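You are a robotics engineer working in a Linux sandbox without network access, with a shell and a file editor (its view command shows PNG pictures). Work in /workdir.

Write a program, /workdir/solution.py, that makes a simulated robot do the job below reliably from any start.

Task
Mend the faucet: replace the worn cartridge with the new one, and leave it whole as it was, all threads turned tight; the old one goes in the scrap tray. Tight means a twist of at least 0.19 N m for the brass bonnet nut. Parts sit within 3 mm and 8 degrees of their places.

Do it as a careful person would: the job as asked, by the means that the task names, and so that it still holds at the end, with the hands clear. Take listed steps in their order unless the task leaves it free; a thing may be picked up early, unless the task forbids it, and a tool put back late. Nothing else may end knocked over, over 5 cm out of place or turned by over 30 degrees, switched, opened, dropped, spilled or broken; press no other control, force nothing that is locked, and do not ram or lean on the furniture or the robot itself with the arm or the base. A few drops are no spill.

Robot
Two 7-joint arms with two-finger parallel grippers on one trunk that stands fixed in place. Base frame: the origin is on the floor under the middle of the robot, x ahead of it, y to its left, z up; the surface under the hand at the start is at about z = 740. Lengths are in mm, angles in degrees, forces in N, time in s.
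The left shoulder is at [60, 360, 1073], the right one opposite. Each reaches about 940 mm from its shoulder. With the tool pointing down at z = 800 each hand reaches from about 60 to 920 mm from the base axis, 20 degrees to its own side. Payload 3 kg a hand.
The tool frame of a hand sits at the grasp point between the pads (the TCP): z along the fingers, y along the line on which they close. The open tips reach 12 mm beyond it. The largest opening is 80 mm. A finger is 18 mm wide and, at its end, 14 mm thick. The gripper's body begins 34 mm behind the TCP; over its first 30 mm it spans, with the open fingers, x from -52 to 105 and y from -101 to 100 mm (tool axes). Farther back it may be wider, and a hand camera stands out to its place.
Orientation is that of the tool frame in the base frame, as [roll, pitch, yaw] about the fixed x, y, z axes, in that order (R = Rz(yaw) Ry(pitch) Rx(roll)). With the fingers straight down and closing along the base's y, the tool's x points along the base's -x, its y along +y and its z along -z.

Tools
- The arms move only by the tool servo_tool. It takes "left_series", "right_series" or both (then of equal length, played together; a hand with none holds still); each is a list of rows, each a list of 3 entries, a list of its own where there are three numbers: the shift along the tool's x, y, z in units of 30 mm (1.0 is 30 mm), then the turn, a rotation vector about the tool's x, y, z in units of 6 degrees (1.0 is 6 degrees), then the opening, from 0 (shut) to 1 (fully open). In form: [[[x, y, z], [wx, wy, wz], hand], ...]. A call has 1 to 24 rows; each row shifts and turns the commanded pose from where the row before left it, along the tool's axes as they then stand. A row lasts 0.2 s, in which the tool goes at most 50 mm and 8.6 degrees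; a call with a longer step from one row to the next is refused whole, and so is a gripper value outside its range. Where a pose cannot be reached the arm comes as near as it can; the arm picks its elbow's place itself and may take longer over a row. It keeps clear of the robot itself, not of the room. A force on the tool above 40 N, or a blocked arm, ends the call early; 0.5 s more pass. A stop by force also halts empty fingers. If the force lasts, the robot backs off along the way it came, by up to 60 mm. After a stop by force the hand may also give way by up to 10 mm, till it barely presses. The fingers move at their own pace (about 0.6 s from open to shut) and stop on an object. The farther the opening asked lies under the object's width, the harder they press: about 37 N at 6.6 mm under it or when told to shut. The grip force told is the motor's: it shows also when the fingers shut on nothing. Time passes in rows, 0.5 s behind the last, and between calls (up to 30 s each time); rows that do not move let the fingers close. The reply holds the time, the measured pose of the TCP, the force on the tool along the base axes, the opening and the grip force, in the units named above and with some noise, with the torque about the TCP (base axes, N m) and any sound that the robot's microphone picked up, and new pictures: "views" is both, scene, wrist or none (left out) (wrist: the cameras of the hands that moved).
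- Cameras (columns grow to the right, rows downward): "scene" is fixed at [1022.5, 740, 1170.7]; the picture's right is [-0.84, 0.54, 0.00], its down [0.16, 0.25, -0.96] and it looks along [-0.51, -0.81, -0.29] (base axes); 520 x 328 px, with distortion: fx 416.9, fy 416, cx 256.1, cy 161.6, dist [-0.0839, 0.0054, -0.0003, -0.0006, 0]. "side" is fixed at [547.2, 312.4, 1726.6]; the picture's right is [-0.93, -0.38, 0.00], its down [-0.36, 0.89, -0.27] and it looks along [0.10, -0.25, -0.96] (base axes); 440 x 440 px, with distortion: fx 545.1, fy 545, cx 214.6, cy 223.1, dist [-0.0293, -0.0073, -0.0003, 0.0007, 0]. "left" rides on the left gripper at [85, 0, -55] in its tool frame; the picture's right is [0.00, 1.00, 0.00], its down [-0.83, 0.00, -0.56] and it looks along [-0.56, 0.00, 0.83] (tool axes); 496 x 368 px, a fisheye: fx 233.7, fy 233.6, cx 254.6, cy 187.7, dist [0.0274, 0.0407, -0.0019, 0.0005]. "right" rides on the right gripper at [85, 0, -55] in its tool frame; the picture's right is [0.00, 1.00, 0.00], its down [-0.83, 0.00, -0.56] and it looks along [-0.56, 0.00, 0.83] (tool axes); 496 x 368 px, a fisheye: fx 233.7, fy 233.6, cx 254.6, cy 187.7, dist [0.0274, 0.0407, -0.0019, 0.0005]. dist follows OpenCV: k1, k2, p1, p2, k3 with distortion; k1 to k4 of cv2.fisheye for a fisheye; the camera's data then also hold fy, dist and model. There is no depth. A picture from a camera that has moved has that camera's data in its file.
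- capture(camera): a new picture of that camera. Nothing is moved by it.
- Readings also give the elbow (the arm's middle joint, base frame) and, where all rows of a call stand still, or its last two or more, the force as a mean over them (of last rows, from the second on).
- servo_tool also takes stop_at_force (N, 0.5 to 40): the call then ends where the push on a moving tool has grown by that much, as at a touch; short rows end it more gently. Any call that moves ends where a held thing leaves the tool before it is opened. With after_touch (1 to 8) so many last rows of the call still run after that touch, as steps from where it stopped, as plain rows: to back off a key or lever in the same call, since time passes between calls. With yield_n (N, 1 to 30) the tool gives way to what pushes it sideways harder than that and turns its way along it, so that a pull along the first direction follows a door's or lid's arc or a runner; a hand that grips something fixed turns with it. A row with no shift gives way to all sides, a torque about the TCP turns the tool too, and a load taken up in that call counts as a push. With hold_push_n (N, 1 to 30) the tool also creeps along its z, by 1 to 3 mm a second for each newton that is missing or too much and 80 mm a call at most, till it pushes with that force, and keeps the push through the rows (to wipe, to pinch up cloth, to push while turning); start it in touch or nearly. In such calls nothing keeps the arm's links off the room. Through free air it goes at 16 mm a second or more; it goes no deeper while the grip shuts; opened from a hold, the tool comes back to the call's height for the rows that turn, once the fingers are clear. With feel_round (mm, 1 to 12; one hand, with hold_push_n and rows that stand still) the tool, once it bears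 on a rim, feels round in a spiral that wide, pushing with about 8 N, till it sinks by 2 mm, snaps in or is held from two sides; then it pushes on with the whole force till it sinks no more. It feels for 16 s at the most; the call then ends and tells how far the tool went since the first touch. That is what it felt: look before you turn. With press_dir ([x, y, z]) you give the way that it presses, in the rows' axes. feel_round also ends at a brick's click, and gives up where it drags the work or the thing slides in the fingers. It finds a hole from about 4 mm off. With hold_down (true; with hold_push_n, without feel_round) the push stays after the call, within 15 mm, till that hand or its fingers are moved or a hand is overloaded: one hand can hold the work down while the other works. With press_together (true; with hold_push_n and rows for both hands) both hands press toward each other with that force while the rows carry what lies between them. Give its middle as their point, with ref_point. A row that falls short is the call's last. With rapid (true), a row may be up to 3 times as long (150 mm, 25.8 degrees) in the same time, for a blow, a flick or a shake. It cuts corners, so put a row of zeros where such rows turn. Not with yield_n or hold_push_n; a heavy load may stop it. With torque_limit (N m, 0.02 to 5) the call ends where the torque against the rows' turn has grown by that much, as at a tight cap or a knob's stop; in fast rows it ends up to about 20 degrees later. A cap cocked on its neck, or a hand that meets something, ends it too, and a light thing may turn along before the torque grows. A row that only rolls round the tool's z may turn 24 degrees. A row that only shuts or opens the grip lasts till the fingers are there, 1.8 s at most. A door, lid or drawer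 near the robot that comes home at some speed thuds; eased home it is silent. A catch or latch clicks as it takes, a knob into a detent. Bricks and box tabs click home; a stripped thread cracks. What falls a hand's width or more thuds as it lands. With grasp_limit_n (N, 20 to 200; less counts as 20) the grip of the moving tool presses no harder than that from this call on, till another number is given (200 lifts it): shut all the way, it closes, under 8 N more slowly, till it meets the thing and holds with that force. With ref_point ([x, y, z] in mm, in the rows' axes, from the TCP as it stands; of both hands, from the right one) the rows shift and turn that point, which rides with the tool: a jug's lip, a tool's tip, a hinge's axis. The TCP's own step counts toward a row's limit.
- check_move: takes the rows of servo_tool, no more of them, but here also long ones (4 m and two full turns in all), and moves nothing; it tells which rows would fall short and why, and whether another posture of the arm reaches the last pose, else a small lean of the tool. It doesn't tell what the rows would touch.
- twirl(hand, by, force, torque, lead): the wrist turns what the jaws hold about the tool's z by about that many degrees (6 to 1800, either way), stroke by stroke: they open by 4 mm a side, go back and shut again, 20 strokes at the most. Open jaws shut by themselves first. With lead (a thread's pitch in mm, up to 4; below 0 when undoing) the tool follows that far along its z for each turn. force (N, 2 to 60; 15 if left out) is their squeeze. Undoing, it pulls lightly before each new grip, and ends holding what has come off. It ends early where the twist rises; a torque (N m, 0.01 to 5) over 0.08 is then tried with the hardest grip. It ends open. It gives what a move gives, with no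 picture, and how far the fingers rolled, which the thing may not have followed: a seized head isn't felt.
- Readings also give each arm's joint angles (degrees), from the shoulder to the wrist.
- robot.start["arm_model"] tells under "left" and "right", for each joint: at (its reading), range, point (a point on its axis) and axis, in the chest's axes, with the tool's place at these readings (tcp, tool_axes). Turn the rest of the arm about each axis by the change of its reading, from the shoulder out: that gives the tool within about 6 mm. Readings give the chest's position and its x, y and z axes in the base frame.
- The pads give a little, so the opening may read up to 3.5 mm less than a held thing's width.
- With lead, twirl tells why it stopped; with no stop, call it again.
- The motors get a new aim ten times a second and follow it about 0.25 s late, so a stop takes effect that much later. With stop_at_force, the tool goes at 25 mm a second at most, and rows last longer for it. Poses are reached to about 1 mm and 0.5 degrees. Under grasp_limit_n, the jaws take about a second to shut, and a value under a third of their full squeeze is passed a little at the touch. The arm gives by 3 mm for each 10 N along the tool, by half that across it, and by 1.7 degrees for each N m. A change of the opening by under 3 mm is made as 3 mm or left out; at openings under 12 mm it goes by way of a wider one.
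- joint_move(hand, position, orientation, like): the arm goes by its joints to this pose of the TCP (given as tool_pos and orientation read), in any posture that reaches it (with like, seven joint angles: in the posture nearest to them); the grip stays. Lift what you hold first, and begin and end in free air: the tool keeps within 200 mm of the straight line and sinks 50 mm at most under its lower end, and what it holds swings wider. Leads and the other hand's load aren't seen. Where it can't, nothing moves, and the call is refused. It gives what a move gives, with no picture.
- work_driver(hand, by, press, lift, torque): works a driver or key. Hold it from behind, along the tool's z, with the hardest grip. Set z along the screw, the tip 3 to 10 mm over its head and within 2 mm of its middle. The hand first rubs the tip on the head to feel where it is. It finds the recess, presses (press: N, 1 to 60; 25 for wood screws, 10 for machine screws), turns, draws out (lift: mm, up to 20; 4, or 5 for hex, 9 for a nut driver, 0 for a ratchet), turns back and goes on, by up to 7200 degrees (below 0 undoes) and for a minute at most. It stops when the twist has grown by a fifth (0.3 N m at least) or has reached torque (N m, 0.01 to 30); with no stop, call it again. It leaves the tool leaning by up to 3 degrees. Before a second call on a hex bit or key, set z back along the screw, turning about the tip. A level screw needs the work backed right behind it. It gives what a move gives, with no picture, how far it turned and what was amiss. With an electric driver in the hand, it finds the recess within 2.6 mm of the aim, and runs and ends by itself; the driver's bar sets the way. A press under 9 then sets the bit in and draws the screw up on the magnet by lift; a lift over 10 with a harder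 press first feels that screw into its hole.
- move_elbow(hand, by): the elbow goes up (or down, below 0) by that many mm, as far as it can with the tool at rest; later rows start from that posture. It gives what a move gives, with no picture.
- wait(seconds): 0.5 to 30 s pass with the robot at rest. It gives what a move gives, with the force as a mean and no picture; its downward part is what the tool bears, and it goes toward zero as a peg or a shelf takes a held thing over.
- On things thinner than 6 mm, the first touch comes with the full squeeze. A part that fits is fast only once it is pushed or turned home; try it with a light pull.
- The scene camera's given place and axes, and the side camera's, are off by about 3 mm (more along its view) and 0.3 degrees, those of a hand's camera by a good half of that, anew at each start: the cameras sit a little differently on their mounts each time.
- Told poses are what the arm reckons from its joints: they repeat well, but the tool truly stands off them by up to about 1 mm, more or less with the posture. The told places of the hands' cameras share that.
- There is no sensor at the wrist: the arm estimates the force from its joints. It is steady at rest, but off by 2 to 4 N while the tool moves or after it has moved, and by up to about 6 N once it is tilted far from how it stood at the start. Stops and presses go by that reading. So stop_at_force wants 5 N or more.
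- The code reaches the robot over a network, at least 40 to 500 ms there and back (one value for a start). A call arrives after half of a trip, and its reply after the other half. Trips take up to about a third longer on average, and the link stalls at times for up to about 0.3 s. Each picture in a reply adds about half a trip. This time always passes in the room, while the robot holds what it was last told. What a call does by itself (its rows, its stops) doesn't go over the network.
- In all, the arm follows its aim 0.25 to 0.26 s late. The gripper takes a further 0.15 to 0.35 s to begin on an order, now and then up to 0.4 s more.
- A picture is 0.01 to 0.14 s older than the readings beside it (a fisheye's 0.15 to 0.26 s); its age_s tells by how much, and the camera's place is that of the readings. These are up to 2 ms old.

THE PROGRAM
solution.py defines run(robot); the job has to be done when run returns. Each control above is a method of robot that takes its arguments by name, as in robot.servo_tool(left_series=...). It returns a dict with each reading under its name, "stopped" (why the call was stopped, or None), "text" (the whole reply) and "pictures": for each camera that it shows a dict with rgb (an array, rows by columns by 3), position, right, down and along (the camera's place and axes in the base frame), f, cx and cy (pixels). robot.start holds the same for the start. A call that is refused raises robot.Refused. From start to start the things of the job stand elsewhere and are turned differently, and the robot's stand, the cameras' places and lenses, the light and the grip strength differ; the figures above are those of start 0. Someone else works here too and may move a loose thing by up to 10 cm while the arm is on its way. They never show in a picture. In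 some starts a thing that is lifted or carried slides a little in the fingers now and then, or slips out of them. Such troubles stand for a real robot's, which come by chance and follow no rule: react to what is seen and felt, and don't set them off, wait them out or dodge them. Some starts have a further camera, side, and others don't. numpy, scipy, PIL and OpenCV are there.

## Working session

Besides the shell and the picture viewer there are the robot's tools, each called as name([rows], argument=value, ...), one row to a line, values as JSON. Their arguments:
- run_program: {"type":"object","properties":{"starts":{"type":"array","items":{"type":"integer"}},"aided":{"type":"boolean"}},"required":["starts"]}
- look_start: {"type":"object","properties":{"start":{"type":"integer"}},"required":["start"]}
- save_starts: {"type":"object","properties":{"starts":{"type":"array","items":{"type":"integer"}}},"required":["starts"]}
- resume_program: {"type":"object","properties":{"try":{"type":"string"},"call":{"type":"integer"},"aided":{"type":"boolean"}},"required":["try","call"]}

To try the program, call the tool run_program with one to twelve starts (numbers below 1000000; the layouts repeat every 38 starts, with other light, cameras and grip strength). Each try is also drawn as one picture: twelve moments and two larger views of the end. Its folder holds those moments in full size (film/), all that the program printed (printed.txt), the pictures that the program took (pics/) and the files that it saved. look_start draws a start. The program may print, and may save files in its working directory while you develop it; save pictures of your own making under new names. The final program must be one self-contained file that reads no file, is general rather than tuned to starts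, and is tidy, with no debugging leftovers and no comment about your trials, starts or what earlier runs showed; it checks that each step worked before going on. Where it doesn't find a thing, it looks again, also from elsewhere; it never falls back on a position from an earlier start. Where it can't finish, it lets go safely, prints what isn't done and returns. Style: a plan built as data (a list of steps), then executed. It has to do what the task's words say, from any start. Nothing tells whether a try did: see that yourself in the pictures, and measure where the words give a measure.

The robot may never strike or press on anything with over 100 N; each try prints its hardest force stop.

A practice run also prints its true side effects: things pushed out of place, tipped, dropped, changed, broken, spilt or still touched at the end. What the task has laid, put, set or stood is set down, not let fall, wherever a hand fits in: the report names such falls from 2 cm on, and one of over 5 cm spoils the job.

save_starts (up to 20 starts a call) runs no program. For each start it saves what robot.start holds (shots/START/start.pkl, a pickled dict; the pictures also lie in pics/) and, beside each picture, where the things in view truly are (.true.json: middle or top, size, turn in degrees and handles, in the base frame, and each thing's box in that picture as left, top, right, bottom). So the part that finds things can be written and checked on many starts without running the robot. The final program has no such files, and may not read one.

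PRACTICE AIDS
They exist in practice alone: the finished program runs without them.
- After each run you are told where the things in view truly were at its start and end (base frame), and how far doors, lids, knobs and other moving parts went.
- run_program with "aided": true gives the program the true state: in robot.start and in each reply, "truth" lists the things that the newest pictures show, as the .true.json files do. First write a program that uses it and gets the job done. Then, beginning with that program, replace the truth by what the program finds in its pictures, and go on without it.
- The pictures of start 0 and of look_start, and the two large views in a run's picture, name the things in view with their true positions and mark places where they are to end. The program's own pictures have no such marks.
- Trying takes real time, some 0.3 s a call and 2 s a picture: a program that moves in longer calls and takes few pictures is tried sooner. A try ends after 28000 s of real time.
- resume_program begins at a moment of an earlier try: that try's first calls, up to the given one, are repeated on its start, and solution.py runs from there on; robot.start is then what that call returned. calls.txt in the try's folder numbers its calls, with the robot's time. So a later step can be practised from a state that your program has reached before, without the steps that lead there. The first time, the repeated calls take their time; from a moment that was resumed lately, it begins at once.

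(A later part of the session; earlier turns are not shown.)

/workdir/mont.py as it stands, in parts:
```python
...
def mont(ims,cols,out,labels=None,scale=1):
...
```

```bash
cd /workdir; ls; ls dev runs; cat dev/base.py; cat solution.py
```

```text
__pycache__
cal0.npy
cam.py
crops.py
dev
layouts.py
lib.py
mont.py
pics
runs
shots
solution.py
start0
t1.py
t10.py
t2.py
t3.py
t4.py
t5.py
t6.py
t7.py
t8.py
t9.py
tools_dump.py
view
dev:
__pycache__
base.py
data.py

runs:
003_start0
004_start0
005_start0
006_start0
007_start0
008_start0
009_start0
010_start0
011_start0
012_start0
013_start0
014_start0
015_start0
016_start0
017_start0
018_start0
019_start0
020_start1
020_start10
020_start11
020_start15
020_start17
020_start19
020_start2
020_start20
020_start27
020_start28
020_start31
020_start7
021_start0
import cv2
import numpy as np
from scipy.optimize import least_squares
from scipy.spatial.transform import Rotation

BENCH_Z = 740.0
HIGH_Z = 1050.0


class Failed(Exception):
    """A step cannot be finished."""


def wrap(angle):
    return (angle + 180.0) % 360.0 - 180.0


def along(angle):
    return np.stack([np.cos(np.radians(angle)), np.sin(np.radians(angle))], -1)


def bearing(vector):
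    return np.degrees(np.arctan2(vector[..., 1], vector[..., 0]))


def turned(points, angle):
    """Points turned about the vertical through the origin."""
    points = np.array(points, float)
    c, s = along(angle)
    points[..., :2] = points[..., :2] @ np.array([[c, s], [-s, c]])
    return points


def tool_axes(heading, lean=0.0):
    """Fingers down, the camera looking along heading, the tips swung that way by lean."""
    swing = Rotation.from_euler("ZY", [heading, -lean], degrees=True)
    return swing.as_matrix() @ np.diag([-1.0, 1.0, -1.0])


class Picture:
    def __init__(self, data, tool=None):
        self.rgb = data["rgb"]
        self.focal = np.array([data["f"], data.get("fy", data["f"])])
        self.centre = np.array([data["cx"], data["cy"]])
        self.dist = np.array(data.get("dist", np.zeros(5)), float)
        self.fisheye = data.get("model") == "fisheye"
        u, _, vt = np.linalg.svd([data["right"], data["down"], data["along"]])
        self.told = np.array(data["position"], float), u @ vt
        self.place, self.axes = self.told
        self.tool = tool
        logs = np.log(cv2.GaussianBlur(self.rgb.astype(np.float32), (0, 0), 0.8) + 4)
        self.tint = np.dstack([logs[..., 0] - logs[..., 1], logs[..., 1] - logs[..., 2]])
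        self.light = logs.mean(2)

    def project(self, points):
        q = (np.asarray(points, float) - self.place) @ self.axes.T
        k = self.dist
        if self.fisheye:
            r = np.hypot(q[..., 0], q[..., 1]) + 1e-9
            t = np.minimum(np.arctan2(r, q[..., 2]), 1.5)
            scale = t * np.polyval([k[3], k[2], k[1], k[0], 1], t * t) / r
            return q[..., :2] * scale[..., None] * self.focal + self.centre
        x, y = np.moveaxis(np.clip(q[..., :2] / np.maximum(q[..., 2:], 1e-3), -1.2, 1.2), -1, 0)
        r2 = x * x + y * y
        scale = np.polyval([k[4], k[1], k[0], 1], r2)
        x, y = (x * scale + 2 * k[2] * x * y + k[3] * (r2 + 2 * x * x),
                y * scale + 2 * k[3] * x * y + k[2] * (r2 + 2 * y * y))
        return np.stack([x, y], -1) * self.focal + self.centre

    def sample(self, image, points):
        pixels = self.project(points).astype(np.float32)
        return cv2.remap(image.astype(np.float32), pixels[..., 0], pixels[..., 1], cv2.INTER_LINEAR)


def grid(centre, half, pitch, z):
    steps = np.arange(-(half // pitch), half // pitch + 1) * pitch
    x, y = np.meshgrid(centre[0] + steps, centre[1] + steps)
    return np.dstack([x, y, np.full_like(x, z)])


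class Arm:
    def __init__(self, robot, side):
        self.robot, self.side = robot, side
        self.sign = 1 if side == "left" else -1
        self.shoulder = np.array(robot.start["arm_model"][side]["point"][0]) + robot.start["chest position"]
        self.reply = robot.start
        self.opening = 80.0
        self.take_measured_pose()

    def reading(self, name):
        return np.array(self.reply[f"{self.side}_{name}"], float)

    def measured_axes(self):
        return Rotation.from_euler("xyz", self.reading("orientation"), degrees=True).as_matrix()

    def measured_heading(self):
        rough = bearing(self.reading("tool_pos") - self.shoulder) + self.sign * self.reading("joint angles")[6]
        return rough + wrap(bearing(self.measured_axes()[:, 1]) - 90 - rough)

    def take_measured_pose(self):
        self.pos, self.axes = self.reading("tool_pos"), self.measured_axes()
        self.heading = self.measured_heading()
        self.lean = np.degrees(np.arcsin(-self.axes[2, 0]))

    def reach(self, z):
        return 88 + np.sqrt(717.0 ** 2 - (z + 210 - self.shoulder[2]) ** 2)

    def within_reach(self, pos, spare=15.0):
        out = np.asarray(pos[:2]) - self.shoulder[:2]
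        scale = min(1.0, (self.reach(pos[2]) - spare) / np.linalg.norm(out))
        return np.append(self.shoulder[:2] + out * scale, pos[2])

    def mid_heading(self, pos):
        return bearing(np.asarray(pos)[:2] - self.shoulder[:2]) - 45 * self.sign

    def move(self, pos=None, heading=None, lean=None, step=40.0, turn=8.0, rest=0, **options):
        start = np.array([*self.pos, self.heading, self.lean])
        goal = np.array([*(self.pos if pos is None else pos), self.heading if heading is None else heading,
                         self.lean if lean is None else lean], float)
        way = goal - start
        count = int(np.ceil(max(np.linalg.norm(way[:3]) / step, np.linalg.norm(way[3:]) / turn, 1)))
        rows = []
        for share in np.minimum(np.arange(1, count + rest + 1) / count, 1):
            pose = start + way * share
            axes = tool_axes(*pose[3:])
            spin = Rotation.from_matrix(self.axes.T @ axes).as_rotvec(degrees=True)
            rows.append([(self.axes.T @ (pose[:3] - self.pos) / 30).tolist(), (spin / 6).tolist(), self.opening / 80])
            self.pos, self.axes = pose[:3], axes
        self.heading, self.lean = goal[3:]
        for first in range(0, len(rows), 24):
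            self.reply = self.robot.servo_tool(**{f"{self.side}_series": rows[first:first + 24]}, **options)
            if self.reply["stopped"]:
                self.take_measured_pose()
                return self.reply["stopped"]
        return None

    def look(self):
        data = self.robot.capture(camera=self.side)["pictures"][self.side]
        return Picture(data, (self.reading("tool_pos"), self.measured_axes()))


def rough_tray(pictures):
    points = grid((550, 0), 900, 6.0, BENCH_Z + 15)
    votes = sum(cv2.blur(p.sample(p.tint[..., 0] > 0.7, points), (13, 13)) for p in pictures)
    return points.reshape(-1, 3)[votes.argmax()], votes.max()
import sys; sys.path.insert(0,'/workdir/dev')
from base import *
np.set_printoptions(precision=2,suppress=True)
def run(robot):
    a=Arm(robot,'right'); G=np.array([560,-150.,960])
    def show(t,cam=False):
        s=''
        if cam:
            d=robot.capture(camera='right')['pictures']['right']; u,_,vt=np.linalg.svd([d['right'],d['down'],d['along']]); M=u@vt
            c,sn=np.cos(np.radians(34)),np.sin(np.radians(34)); N=np.array([[0,1,0],[-c,0,-sn],[-sn,0,c]]); R=M.T@N
            s=f"cam->tcp {np.array(d['position'])-R@[85,0,-55]-G} {Rotation.from_matrix(R@tool_axes(a.heading).T).as_rotvec(degrees=True)}"
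        print(t,a.reading('tool_pos')-G,Rotation.from_matrix(a.measured_axes()@tool_axes(a.heading).T).as_rotvec(degrees=True),s)
    a.move([*a.pos[:2],1050]); a.move([*G[:2],1050],100); a.move(G,rest=1); show('arr',1)
    for i in range(3): a.move(); show('still',1)
    for i in range(4):
        e=G-a.reading('tool_pos'); a.move(a.pos+[*e[:2],0],rest=1); show('trim')
    for i in range(3):
        G[2]-=8; a.move([*a.pos[:2],G[2]],step=3,stop_at_force=7); show('down')
    for d in ((.5,0),(0,.5),(-.5,0),(-.5,0),(0,-.5),(0,-.5),(.5,0)):
        G[:2]+=d; a.move(a.pos+[*d,5],step=3); a.move(a.pos-[0,0,5],step=3,stop_at_force=7); show('shift')
```

```bash
cd /workdir/dev; for f in data.py layouts.py mont.py t5.py t6.py t7.py t9.py t10.py; do echo "#### $f"; cat $f; done
```

```text
#### data.py
import pickle,glob,sys,numpy as np
sys.path.insert(0,'/workdir'); sys.path.insert(0,'/workdir/dev')
from layouts import things,lay
from mont import mont
np.set_printoptions(precision=2,suppress=True,linewidth=200)
def logs(*runs):
    out=[]
    for r in runs:
        for f in glob.glob(f'/workdir/runs/{r:03d}_start*/**/log.pkl',recursive=True):
            s=int(f.split('_start')[1].split('/')[0]); out.append((s,f))
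    for s,f in sorted(out): yield s,pickle.load(open(f,'rb'))
#### layouts.py
#### mont.py
#### t5.py
#### t6.py
#### t7.py
#### t9.py
#### t10.pycat: layouts.py: No such file or directory
cat: mont.py: No such file or directory
cat: t5.py: No such file or directory
cat: t6.py: No such file or directory
cat: t7.py: No such file or directory
cat: t9.py: No such file or directory
cat: t10.py: No such file or directory
```

```bash
cd /workdir; for f in layouts.py mont.py t5.py t6.py t7.py t9.py t10.py; do echo "#### $f"; cat $f; done
```

```text
#### layouts.py
from cam import *
import numpy as np
def things(s):
    th={}
    for f in glob.glob(f'/workdir/shots/{s}/pics/*.true.json'):
        for t in json.load(open(f))['things']:
            if 'centre' in t: th[t['name']]=t
            elif 'top' in t: th.setdefault(t['name'],dict(t,centre=t['top']))
    return th
def lay(s):
    d,_=start(s); th=things(s)
    D=th.get('chrome dome') ; F=np.array(D['centre'][:2]); a=(D['yaw']+180)%360
    return d,th,F,a
if __name__=='__main__':
  for s in range(40):
    d,th,F,a=lay(s); c,si=np.cos(np.radians(a)),np.sin(np.radians(a))
    def uv(p): q=np.array(p[:2])-F; return int(q[0]*c+q[1]*si),int(-q[0]*si+q[1]*c)
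    def rr(p): return int(np.hypot(p[0]-60,p[1]+360)),int(np.hypot(p[0]-60,p[1]-360))
    C=th['new cartridge'];T=th['scrap tray'];L=th.get('faucet leaflet')
    print(s,'F',F.astype(int),int(a),rr(F),'| C',uv(C['centre']),rr(C['centre']),int(C['yaw']),'| T',uv(T['centre']),rr(T['centre']),'| L',(uv(L['centre']),int((L['yaw']-a)%360-180)) if L else None,'|',int(d['left_tool_pos'][2]),int(d['right_tool_pos'][2]))
#### mont.py
import sys,cv2,numpy as np
def mont(ims,cols,out,labels=None,scale=1):
    ims=[cv2.resize(i,None,fx=scale,fy=scale,interpolation=cv2.INTER_CUBIC if scale>1 else cv2.INTER_AREA) if scale!=1 else i for i in ims]
    h=max(i.shape[0] for i in ims); w=max(i.shape[1] for i in ims)
    rows=(len(ims)+cols-1)//cols
    M=np.zeros((rows*h,cols*w,3),np.uint8)
    for k,i in enumerate(ims):
        r,c=divmod(k,cols)
        M[r*h:r*h+i.shape[0],c*w:c*w+i.shape[1]]=i
        if labels: cv2.putText(M,str(labels[k]),(c*w+4,r*h+16),0,0.55,(0,255,255),2)
    cv2.imwrite(out,M)
if __name__=='__main__':
    out,cols,scale=sys.argv[1],int(sys.argv[2]),float(sys.argv[3])
    fs=sys.argv[4:]
    mont([cv2.imread(f) for f in fs],cols,out,[f.replace('shots/','').replace('/pics/','/')[-24:] for f in fs],scale)
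#### t5.py
from dev.data import *
from base import *
def contrast(image,inner,outer): return cv2.GaussianBlur(image,(0,0),inner)-cv2.GaussianBlur(image,(0,0),outer)
FE={'red':lambda p:p.tint[...,0],'blue':lambda p:-p.tint.sum(2),'screw':lambda p:-p.tint[...,1]}
def spot(p,kind,point,search,size):
    pitch=0.25; P=grid(point,search+3*size,pitch,point[2]); f=p.sample(FE[kind](p),P)
    r=contrast(f,size/4/pitch,size/2/pitch); m=int(3*size/pitch); r=r[m:-m,m:-m]; P=P[m:-m,m:-m]; f=f[m:-m,m:-m]
    w=np.maximum(r-0.8*r.max(),0); c=(P*w[...,None]).sum((0,1))/max(w.sum(),1e-9)
    return c,r.max()
def mount(p,x):
    place,axes=p.told; p.place=place+x[:3]@axes; p.axes=Rotation.from_rotvec(x[3:6],degrees=True).as_matrix()@axes
if __name__=='__main__':
  ALL=[]
  for s,log in logs(20):
    d,th,F,a=lay(s); obs=[]
    pts=[('red',(1,7,891),5),('blue',(1,-7,891),5)]+[('screw',(u,v,758),7) for u,v in ((-58,-38),(-58,38),(58,38),(58,-38))]
    for i in range(3,9):
        p=Picture(log[i]['data'])
        for k,(kind,q,size) in enumerate(pts):
            Q=turned(q,a)+[*F,0]; c,st=spot(p,kind,Q,5,size)
            ring=grid(c,7,1,c[2]); t=p.sample(p.tint[...,1],ring); border=np.r_[t[0],t[-1],t[:,0],t[:,-1]]
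            if st>(0.03 if kind=='screw' else 0.1) and (kind!='screw' or border.min()>0.27): obs.append((p,k,p.project(c),st))
    ALL.append((s,F,a,obs))
  def res1(x,g,F,a,obs):
    out=[]
    for p,k,uv,st in obs:
        mount(p,x); 
        q=[(x[9],x[10]+g[0],x[11]),(x[9],x[10]-g[0],x[11])][k] if k<2 else ((-1,-1,1,1)[k-2]*g[1],(-1,1,1,-1)[k-2]*g[2],g[3])
        out.append((p.project(turned(q,a+x[8])+[F[0]+x[6],F[1]+x[7],0])-uv)/0.25)
    return np.concatenate(out+[x[:3]/1.5,x[3:6]/0.17])
  g=np.array([7,58,38,758.]); X=[np.r_[np.zeros(9),1,0,891] for _ in ALL]
  from scipy.sparse import lil_matrix
  def res(z): return np.concatenate([res1(z[4+12*i:16+12*i],z[:4],*A[1:]) for i,A in enumerate(ALL)])
  n=[len(A[3])*2+6 for A in ALL]; S=lil_matrix((sum(n),4+12*len(ALL))); S[:,:4]=1; o=0
  for i,m in enumerate(n): S[o:o+m,4+12*i:16+12*i]=1; o+=m
  r=least_squares(res,np.r_[g,np.concatenate(X)],jac_sparsity=S,loss='soft_l1',x_scale='jac',max_nfev=40,tr_options=dict(atol=1e-10,btol=1e-10))
  print(r.x[:4]); o=0
  for i,A in enumerate(ALL):
    e=r.fun[o:o+n[i]-6].reshape(-1,2)*0.25; o+=n[i]; k=np.array([ob[1] for ob in A[3]])
    print(A[0],len(k),r.x[4+12*i:16+12*i],'dots',np.sqrt((e[k<2]**2).mean()).round(2),'screws',np.sqrt((e[k>=2]**2).mean()).round(2),np.abs(e).max().round(1), 'st',np.percentile([ob[3] for ob in A[3] if ob[1]<2],[0,50]),np.percentile([ob[3] for ob in A[3] if ob[1]>=2],[0,50]))
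#### t6.py
from dev.data import *
from base import *
import time
def shifted(image,offset):
    return cv2.warpAffine(image,np.float32([[1,0,-offset[0]],[0,1,-offset[1]]]),image.shape[::-1])
def blobs(f,radius):
    r=int(round(radius)); ring=cv2.circle(np.zeros((2*r+1,)*2,np.uint8),(r,r),r,1,1)
    f=cv2.GaussianBlur(f,(0,0),radius/5)
    return np.maximum(f-cv2.dilate(f,ring),0)
def find_cap(pictures,centre,half,z,screws=True):
    pitch=1.5; P=grid(centre,half,pitch,z); Q=grid(centre,half,pitch,757.); maps=[]; S=0
    for p in pictures:
        t=p.sample(p.tint,P); k=np.ones((3,3))
        maps.append([cv2.dilate(blobs(f,6/pitch),k) for f in (t[...,0],-t.sum(2))])
        q=p.sample(p.tint,Q)[...,1]
        S=S+cv2.dilate(np.minimum(blobs(-q,7.5/pitch),0.08)*(cv2.blur(q,(15,15))>0.3),np.ones((5,5)))
    best=np.full(P.shape[:2],-1.0); yaw=np.zeros(P.shape[:2])
    for a in range(0,360,5):
        d=7/pitch*along(a+90)
        sc=sum(cv2.dilate(np.minimum(np.minimum(shifted(r,d),shifted(b,-d)),0.12),np.ones((3,3))) for r,b in maps)
        if screws: sc=sc*sum(np.sqrt(shifted(S,turned((u,v),a)/pitch)) for u in (-57,57) for v in (-37,37))
        sc=cv2.GaussianBlur(sc,(0,0),1)
        yaw[sc>best]=a; best=np.maximum(best,sc)
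    return P,best,yaw
if __name__=='__main__':
  for s,log in logs(20):
    d,th,F,a=lay(s); t=time.time()
    A=[Picture(l['data']) for l in log[:3]]; B=[Picture(d['pictures'][c]) for c in ('left','right')]
    for pics,sc in ((A,0),(A,1),(A+B,1),(B,1)):
        P,best,yaw=find_cap(pics,th['scrap tray']['centre'],350,889,sc)
        near=np.linalg.norm(P[...,:2]-F,axis=2)<15; i=np.where(near,best,0).argmax()
        print(s,(P.reshape(-1,3)[i,:2]-F).round(0),wrap(yaw.ravel()[i]-a),best[near].max().round(3),best[~near].max().round(3),end=' | ')
    print(round(time.time()-t,1))
#### t7.py
from dev.data import *
from base import *
import time,itertools
def clear_view(p):
    rows,cols=np.indices(p.rgb.shape[:2]); x=(cols-p.centre[0])/p.focal[0]; y=(rows-p.centre[1])/p.focal[1]
    return (np.hypot(x,y)<1.15)&(y<0.52)&~((y>0.22)&(np.abs(x)>0.3)&(np.abs(x)<0.45+1.4*(y-0.1)))
def bench_map(pics,F):
    P=grid(F,450,3.,740.); votes=0;seen=0
    near=np.abs(np.linalg.norm(P[...,:2]-F,axis=2)-120)<40
    for p in pics:
        t=p.sample(p.tint,P); vis=p.sample(clear_view(p),P)>0.9
        tan=vis&near&(np.abs(t-(0.24,0.4)).max(2)<0.13)
        if tan.sum()<100: continue
        ref=np.median(t[tan],0)
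        votes=votes+(vis&(np.abs(t[...,0]-ref[0])<0.08)&(np.abs(t[...,1]-ref[1]-0.01)<0.1)); seen=seen+vis
    return P,votes,seen
def rays(p,px):
    n=(px-p.centre)/p.focal; d=np.linalg.norm(n,axis=1)+1e-9
    t=np.linspace(0,1.5,300); k=p.dist; t=np.interp(d,t*np.polyval([k[3],k[2],k[1],k[0],1],t*t),t)
    return np.c_[n*(np.sin(t)/d)[:,None],np.cos(t)]@p.axes
def cloud(pics):
    sift=cv2.SIFT_create(contrastThreshold=0.015); fe=[]
    for p in pics:
        k,d=sift.detectAndCompute(cv2.cvtColor(p.rgb,cv2.COLOR_RGB2GRAY),clear_view(p).astype(np.uint8)); fe.append((p.place,rays(p,np.array([q.pt for q in k])),d))
    out=[]
    for (o1,r1,d1),(o2,r2,d2) in itertools.combinations(fe,2):
        m=np.array([(a.queryIdx,a.trainIdx) for a,b in cv2.BFMatcher().knnMatch(d1,d2,2) if a.distance<0.8*b.distance]).reshape(-1,2).astype(int)
        a,b=r1[m[:,0]],r2[m[:,1]]; n=np.cross(a,b); n2=(n*n).sum(1)+1e-12
        s=(np.cross(o2-o1,b)*n).sum(1)/n2; t=(np.cross(o2-o1,a)*n).sum(1)/n2
        A,B=o1+a*s[:,None],o2+b*t[:,None]
        ok=(s>50)&(t>50)&(np.linalg.norm(A-B,axis=1)<3)&(n2>0.02)
        out.append((A+B)[ok]/2)
    return np.concatenate(out)
if __name__=='__main__':
  ims=[];lab=[]
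  for s,log in logs(20):
    d,th,F,a=lay(s); t=time.time()
    pics=[Picture(l['data']) for l in log[:7]]
    P,v,n=bench_map(pics,F); fr=v/np.maximum(n,1)
    im=np.dstack([fr*255,fr*255,np.where(n>=2,fr*255,90)]).astype(np.uint8)
    C=cloud(pics); C=C[(C[:,2]>770)&(C[:,2]<1030)&(np.abs(C[:,:2]-F).max(1)<450)]
    for c in C: cv2.circle(im,tuple(((c[:2]-P[0,0,:2])/3).astype(int)),1,(0,int(np.clip(255-(c[2]-770),0,255)),255),-1)
    D=C[np.linalg.norm(C[:,:2]-F,axis=1)>100]; rng=np.random.default_rng(0); T=D[rng.integers(len(D),size=(500,3))]
    N=np.cross(T[:,1]-T[:,0],T[:,2]-T[:,0]); N/=np.linalg.norm(N,axis=1)[:,None]+1e-9
    inl=np.abs(((D[None]-T[:,:1])*N[:,None]).sum(2))<4; inl[np.linalg.norm(N,axis=1)<0.5]=False; b=inl[inl.sum(1).argmax()]
    c=D[b].mean(0); nn=np.linalg.svd(D[b]-c)[2][2]; nn*=np.sign(nn[2])
    print(s,len(C),len(D),b.sum(),'tilt',np.degrees(np.arccos(nn[2])).round(1),'dir',wrap(bearing(nn)-a-90).round(1),'foot',((np.r_[F,740]-c)@nn/np.hypot(*nn[:2])).round(0),round(time.time()-t,1))
    ims.append(im[::-1]); lab.append(s)
  mont(ims,4,'view/a.png',lab,1.3)
#### t9.py
from dev.data import *
from base import *
from t5 import spot,mount
import json
def pic(run,n):
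    f=f'runs/{run:03d}_start0/pics/{n:03d}_right'; d=json.load(open(f+'.json')); d['rgb']=cv2.imread(f+'.png')[:,:,::-1].copy(); return Picture(d)
F=np.array([618.8,-60.]); a=45
pts=[('red',(1.6,7,889.1),5),('blue',(1.6,-7,889.1),5)]+[('screw',(u,v,756.8),7) for u,v in ((-57,-37),(-57,37),(57,37),(57,-37))]
def cal():
    obs=[]
    for run,ns in ((3,(2,4,7,9,13,15,18,20)),(15,(40,76,89,95,107))):
      for n in ns:
        p=pic(run,n)
        for k,(kind,q,size) in enumerate(pts):
            if run!=3 and k<2: continue
            Q=turned(q,a)+[*F,0]; c,st=spot(p,kind,Q,5,size)
            ring=grid(c,7,1,c[2]); t=p.sample(p.tint[...,1],ring); border=np.r_[t[0],t[-1],t[:,0],t[:,-1]]
            if st>(0.03 if kind=='screw' else 0.15) and (kind!='screw' or border.min()>0.27): obs.append((p,k,p.project(c)))
    def res(x):
        out=[]
        for p,k,uv in obs:
            mount(p,x); q=np.array(pts[k][1])+(x[9:12] if k<2 else 0)
            out.append((p.project(turned(q,a+x[8])+[F[0]+x[6],F[1]+x[7],0])-uv)/0.25)
        return np.concatenate(out+[x[:3]/2,x[3:6]/0.17,x[9:12]/0.5])
    r=least_squares(res,np.zeros(12),loss='soft_l1'); return r,len(obs)
if __name__=='__main__':
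    r,n=cal(); print(r.x,n,np.median(np.abs(r.fun))*0.25); np.save('cal0.npy',r.x)
    for run in (15,17,19):
        for f in sorted(glob.glob(f'runs/{run:03d}_start0/pics/*_right.json'))[1:]:
            d=json.load(open(f)); al=np.array(d['along']); h=bearing(al); tcp=np.array(d['position'])+[*(85*along(h)),-55]
            print(run,f[-14:-11],tcp.round(0),round(h),end=' | ')
#### t10.py
from t9 import *
X=np.load('cal0.npy'); F1=F+X[6:8]
def grads(p):
    im=cv2.GaussianBlur(p.rgb.astype(np.float32),(0,0),0.7); m=cv2.GaussianBlur(im.mean(2),(0,0),3)[...,None]+25
    return cv2.Sobel(im,-1,1,0)/8/m,cv2.Sobel(im,-1,0,1)/8/m
def resp(p,c,rs,zs,lo,hi):
    gx,gy=grads(p); to=bearing(p.place[:2]-c[:2]); ang=to+np.r_[np.arange(lo,hi,4.),-np.arange(lo,hi,4.)]
    R,Z=np.meshgrid(rs,zs); R=R.ravel()[:,None]; Z=Z.ravel()[:,None]
    f=lambda A:np.dstack([c[0]+R*along(A)[:,0],c[1]+R*along(A)[:,1],c[2]+Z+0*A])
    P=f(ang); t=p.project(f(ang+0.5))-p.project(P); t/=np.linalg.norm(t,axis=2)[...,None]
    g=np.linalg.norm(p.sample(gx,P)*t[...,1:]-p.sample(gy,P)*t[...,:1],axis=2)
    return np.minimum(g,0.12).mean(1).reshape(len(zs),len(rs))
def tcp(p): h=bearing(p.told[1][2]); return p.told[0]+[*(85*along(h)),-55]
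S={'lever':(861,882,[(3,7,'f'),(3,13,'f'),(15,8,'h'),(19,317,'h'),(15,16,'b'),(19,275,'b')]),
   'dome':(810,848,[(15,8,'f'),(15,21,'f'),(15,27,'h'),(19,234,'h'),(15,35,'b'),(19,229,'b')]),
   'nut':(812,843,[(15,40,'f'),(15,27,'f'),(15,76,'h'),(17,166,'h'),(15,84,'b'),(17,159,'b')]),
   'ring':(840,854.5,[(15,89,'f'),(15,92,'f'),(15,95,'h'),(17,150,'h'),(15,102,'b'),(17,143,'b')]),
   'cart':(802,866,[(15,107,'f'),(17,140,'f'),(15,113,'h'),(15,130,'h'),(15,125,'b'),(15,128,'b')])}
if __name__=='__main__':
  ims=[];lab=[]
  for name,(seat,g,L) in S.items():
    rs=np.arange(5,31,.25); zs=np.arange(54,-4,-.25)
    for run,n,k in L:
        p=pic(run,n); mount(p,X); T=tcp(p)
        c={'f':np.r_[F1,seat],'h':T-[0,0,g-seat],'b':np.r_[T[:2],740]}[k]
        im=np.dstack([resp(p,c,rs,zs,lo,hi) for lo,hi in ((120,180),(60,120),(0,60))])
        im=np.clip(im/0.12*255,0,255).astype(np.uint8); im=cv2.resize(im,None,fx=1.5,fy=1.5)
        for z in range(0,55,10): cv2.line(im,(0,int((54-z)*6)),(6,int((54-z)*6)),(255,255,255))
        for r in range(10,31,5): cv2.line(im,(int((r-5)*6),340),(int((r-5)*6),348),(255,255,255))
        ims.append(im); lab.append(f'{name}{n}{k}')
  mont(ims,12,'view/a.png',lab)
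```

View /workdir/start0/pics/000_scene.png

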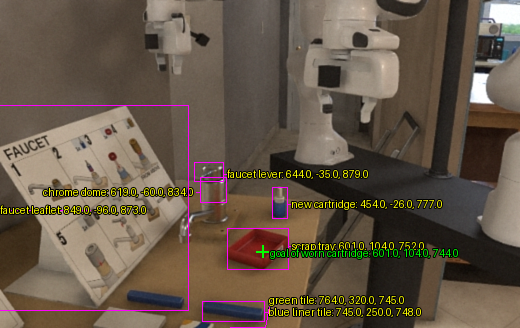

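```bash
cd /workdir; cat start0/pics/000_right.true.json 2>/dev/null | head -60; ls start0/pics shots/1 shots/1/pics | head -50; ls runs/019_start0 runs/019_start0/pics | head -80
```

```text
shots/1:
pics
start.pkl

shots/1/pics:
000_left.json
000_left.png
000_left.true.json
000_right.json
000_right.png
000_right.true.json
000_scene.json
000_scene.png
000_scene.true.json
000_side.json
000_side.png
000_side.true.json

start0/pics:
000_left.json
000_left.png
000_right.json
000_right.png
000_scene.json
000_scene.png
000_side.json
000_side.png
runs/019_start0:
calls.txt
film
film.png
pics
printed.txt
solution.py

runs/019_start0/pics:
226_right.json
226_right.png
229_right.json
229_right.png
234_right.json
234_right.png
271_right.json
271_right.png
275_right.json
275_right.png
278_right.json
278_right.png
282_right.json
282_right.png
317_right.json
317_right.png
322_right.json
322_right.png
326_right.json
326_right.png
```

```bash
cd /workdir; python -c "
from mont import *
S={'lever':[(3,7),(15,8),(15,16)],'dome':[(15,21),(15,27),(15,35)],'nut':[(15,40),(15,76),(15,84)],'ring':[(15,89),(15,95),(15,102)],'cart':[(15,107),(15,113),(15,125)]}
ims=[];lab=[]
for k,v in S.items():
    for r,n in v:
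        ims.append(cv2.imread(f'runs/{r:03d}_start0/pics/{n:03d}_right.png')); lab.append(f'{k} {r}/{n}')
mont(ims,3,'view/a.png',lab,1)
"; cat runs/019_start0/solution.py | head -80; cat shots/1/pics/000_scene.true.json | head -c 2500
```

```text
import sys; sys.path.insert(0,'/workdir')
from lib import *
def run(robot):
    a=Arm(robot,'right',0); F=F0
    a.grip(70); a.sync(); a.go([*F,950],lean=0); a.go(h=45); a.show()
    a.p=a.pos
    P=uv(-160,55)
    a.go([*P,950],45); a.go([*P,830],opening=80); a.shot(); a.go([*P,778],step=10); a.grip(0); a.show('dome'); truth(a.shot(),['dome'])
    a.go([*P,950]); a.go([*F,950],45); a.go([*F,920]); a.shot()
    for d in ((3,0),(2,0),(1,0),(-3,0),(-2,0),(0,2),(0,-2),(0,0)):
        a.go([*(F+d),900],step=10); a.go([*(F+d),858],step=3,stop_at_force=7); print(d,a.pos,a.force,bool(a.last['stopped']))
        if d!=(0,0): a.go([*(F+d),900],step=10)
    for z in (854,852,850,848,846,844,842,840):
        a.go([*F,z],step=2); print('   ',z,a.pos,a.force,extra(a.last))
    a.go([*F,848]); a.grip(80); a.go([*F,950]); truth(a.shot(),['dome'])
    P=uv(-160,-50)
    a.go([*P,950],45); a.go([*P,830],opening=70); a.shot(); a.go([*P,762],step=10); a.grip(0); a.show('lever'); truth(a.shot(),['lever'])
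    a.go([*P,950]); a.go([*F,950],45); a.go([*F,920]); a.shot()
    for d,h in (((3,0),45),((2,0),45),((1,0),45),((-3,0),45),((-2,0),45),((-1,0),45),((0,2),45),((0,-2),45),((0,0),55),((0,0),75),((0,0),45)):
        a.go([*(F+d),905],h,step=10); a.go([*(F+d),874],step=2,stop_at_force=7); print(d,h,a.pos,a.force,bool(a.last['stopped']))
        if (d,h)!=((0,0),45): a.go([*(F+d),905],step=10)
    truth(a.shot(),['lever'])
    for i in range(3):
        a.go(dz=-2); a.show()
    truth(a.shot(),['lever'])
    a.go(dz=6);a.grip(80); a.go([*F,950]); truth(a.shot())
{"time_s": 0.0, "things": [{"name": "new cartridge", "centre": [675.0, -82.0, 777.0], "size": [35.0, 38.0, 74.0], "yaw": 163.0, "tilt": 0, "foot_top_z": [740.0, 814.0], "box": [284, 210, 301, 247]}, {"name": "faucet lever", "centre": [780.0, -70.0, 879.0], "size": [115.0, 45.0, 40.0], "yaw": -90.0, "tilt": 4, "foot_top_z": [855.0, 903.0], "box": [229, 165, 261, 183]}, {"name": "chrome dome", "centre": [780.0, -105.0, 834.0], "size": [55.0, 55.0, 48.0], "yaw": -90.0, "tilt": 0, "foot_top_z": [810.0, 858.0], "box": [238, 181, 264, 207]}, {"name": "scrap tray", "top": [734.0, 60.0, 744.0], "size": [100.0, 76.0], "yaw": -58.0}, {"name": "blue liner tile", "centre": [650.0, 204.0, 748.0], "size": [100.0, 16.0, 16.0], "yaw": 0.0, "tilt": 0, "foot_top_z": [740.0, 756.0], "box": [220, 303, 287, 330]}, {"name": "green tile", "centre": [614.0, 267.0, 745.0], "size": [48.0, 48.0, 10.0], "yaw": -90.0, "tilt": 0, "foot_top_z": [740.0, 750.0], "box": [248, 333, 263, 336]}, {"name": "patterned tile", "centre": [693.0, 267.0, 745.0], "size": [48.0, 48.0, 10.0], "yaw": 90.0, "tilt": 0, "foot_top_z": [740.0, 750.0], "box": [185, 320, 229, 336]}, {"name": "scrap tray", "centre": [734.0, 60.0, 752.0], "size": [110.0, 85.0, 25.0], "yaw":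 -58.0, "tilt": 0, "foot_top_z": [740.0, 765.0], "box": [214, 243, 268, 284]}, {"name": "green tile", "centre": [614.0, 346.0, 745.0], "size": [48.0, 48.0, 10.0], "yaw": -90.0, "tilt": 0, "foot_top_z": [740.0, 750.0]}, {"name": "blue liner tile", "centre": [785.0, 204.0, 748.0], "size": [100.0, 16.0, 16.0], "yaw": 0.0, "tilt": 0, "foot_top_z": [740.0, 756.0], "box": [144, 286, 203, 310]}, {"name": "patterned tile", "centre": [693.0, 346.0, 745.0], "size": [48.0, 48.0, 10.0], "yaw": -90.0, "tilt": 0, "foot_top_z": [740.0, 750.0]}, {"name": "long white tile", "centre": [798.0, 267.0, 745.0], "size": [100.0, 48.0, 10.0], "yaw": 0.0, "tilt": 0, "foot_top_z": [740.0, 750.0], "box": [103, 300, 180, 336]}, {"name": "long white tile", "centre": [798.0, 346.0, 745.0], "size": [100.0, 48.0, 10.0], "yaw": 0.0, "tilt": 0, "foot_top_z": [740.0, 750.0], "box": [81, 329, 104, 334]}]}
```

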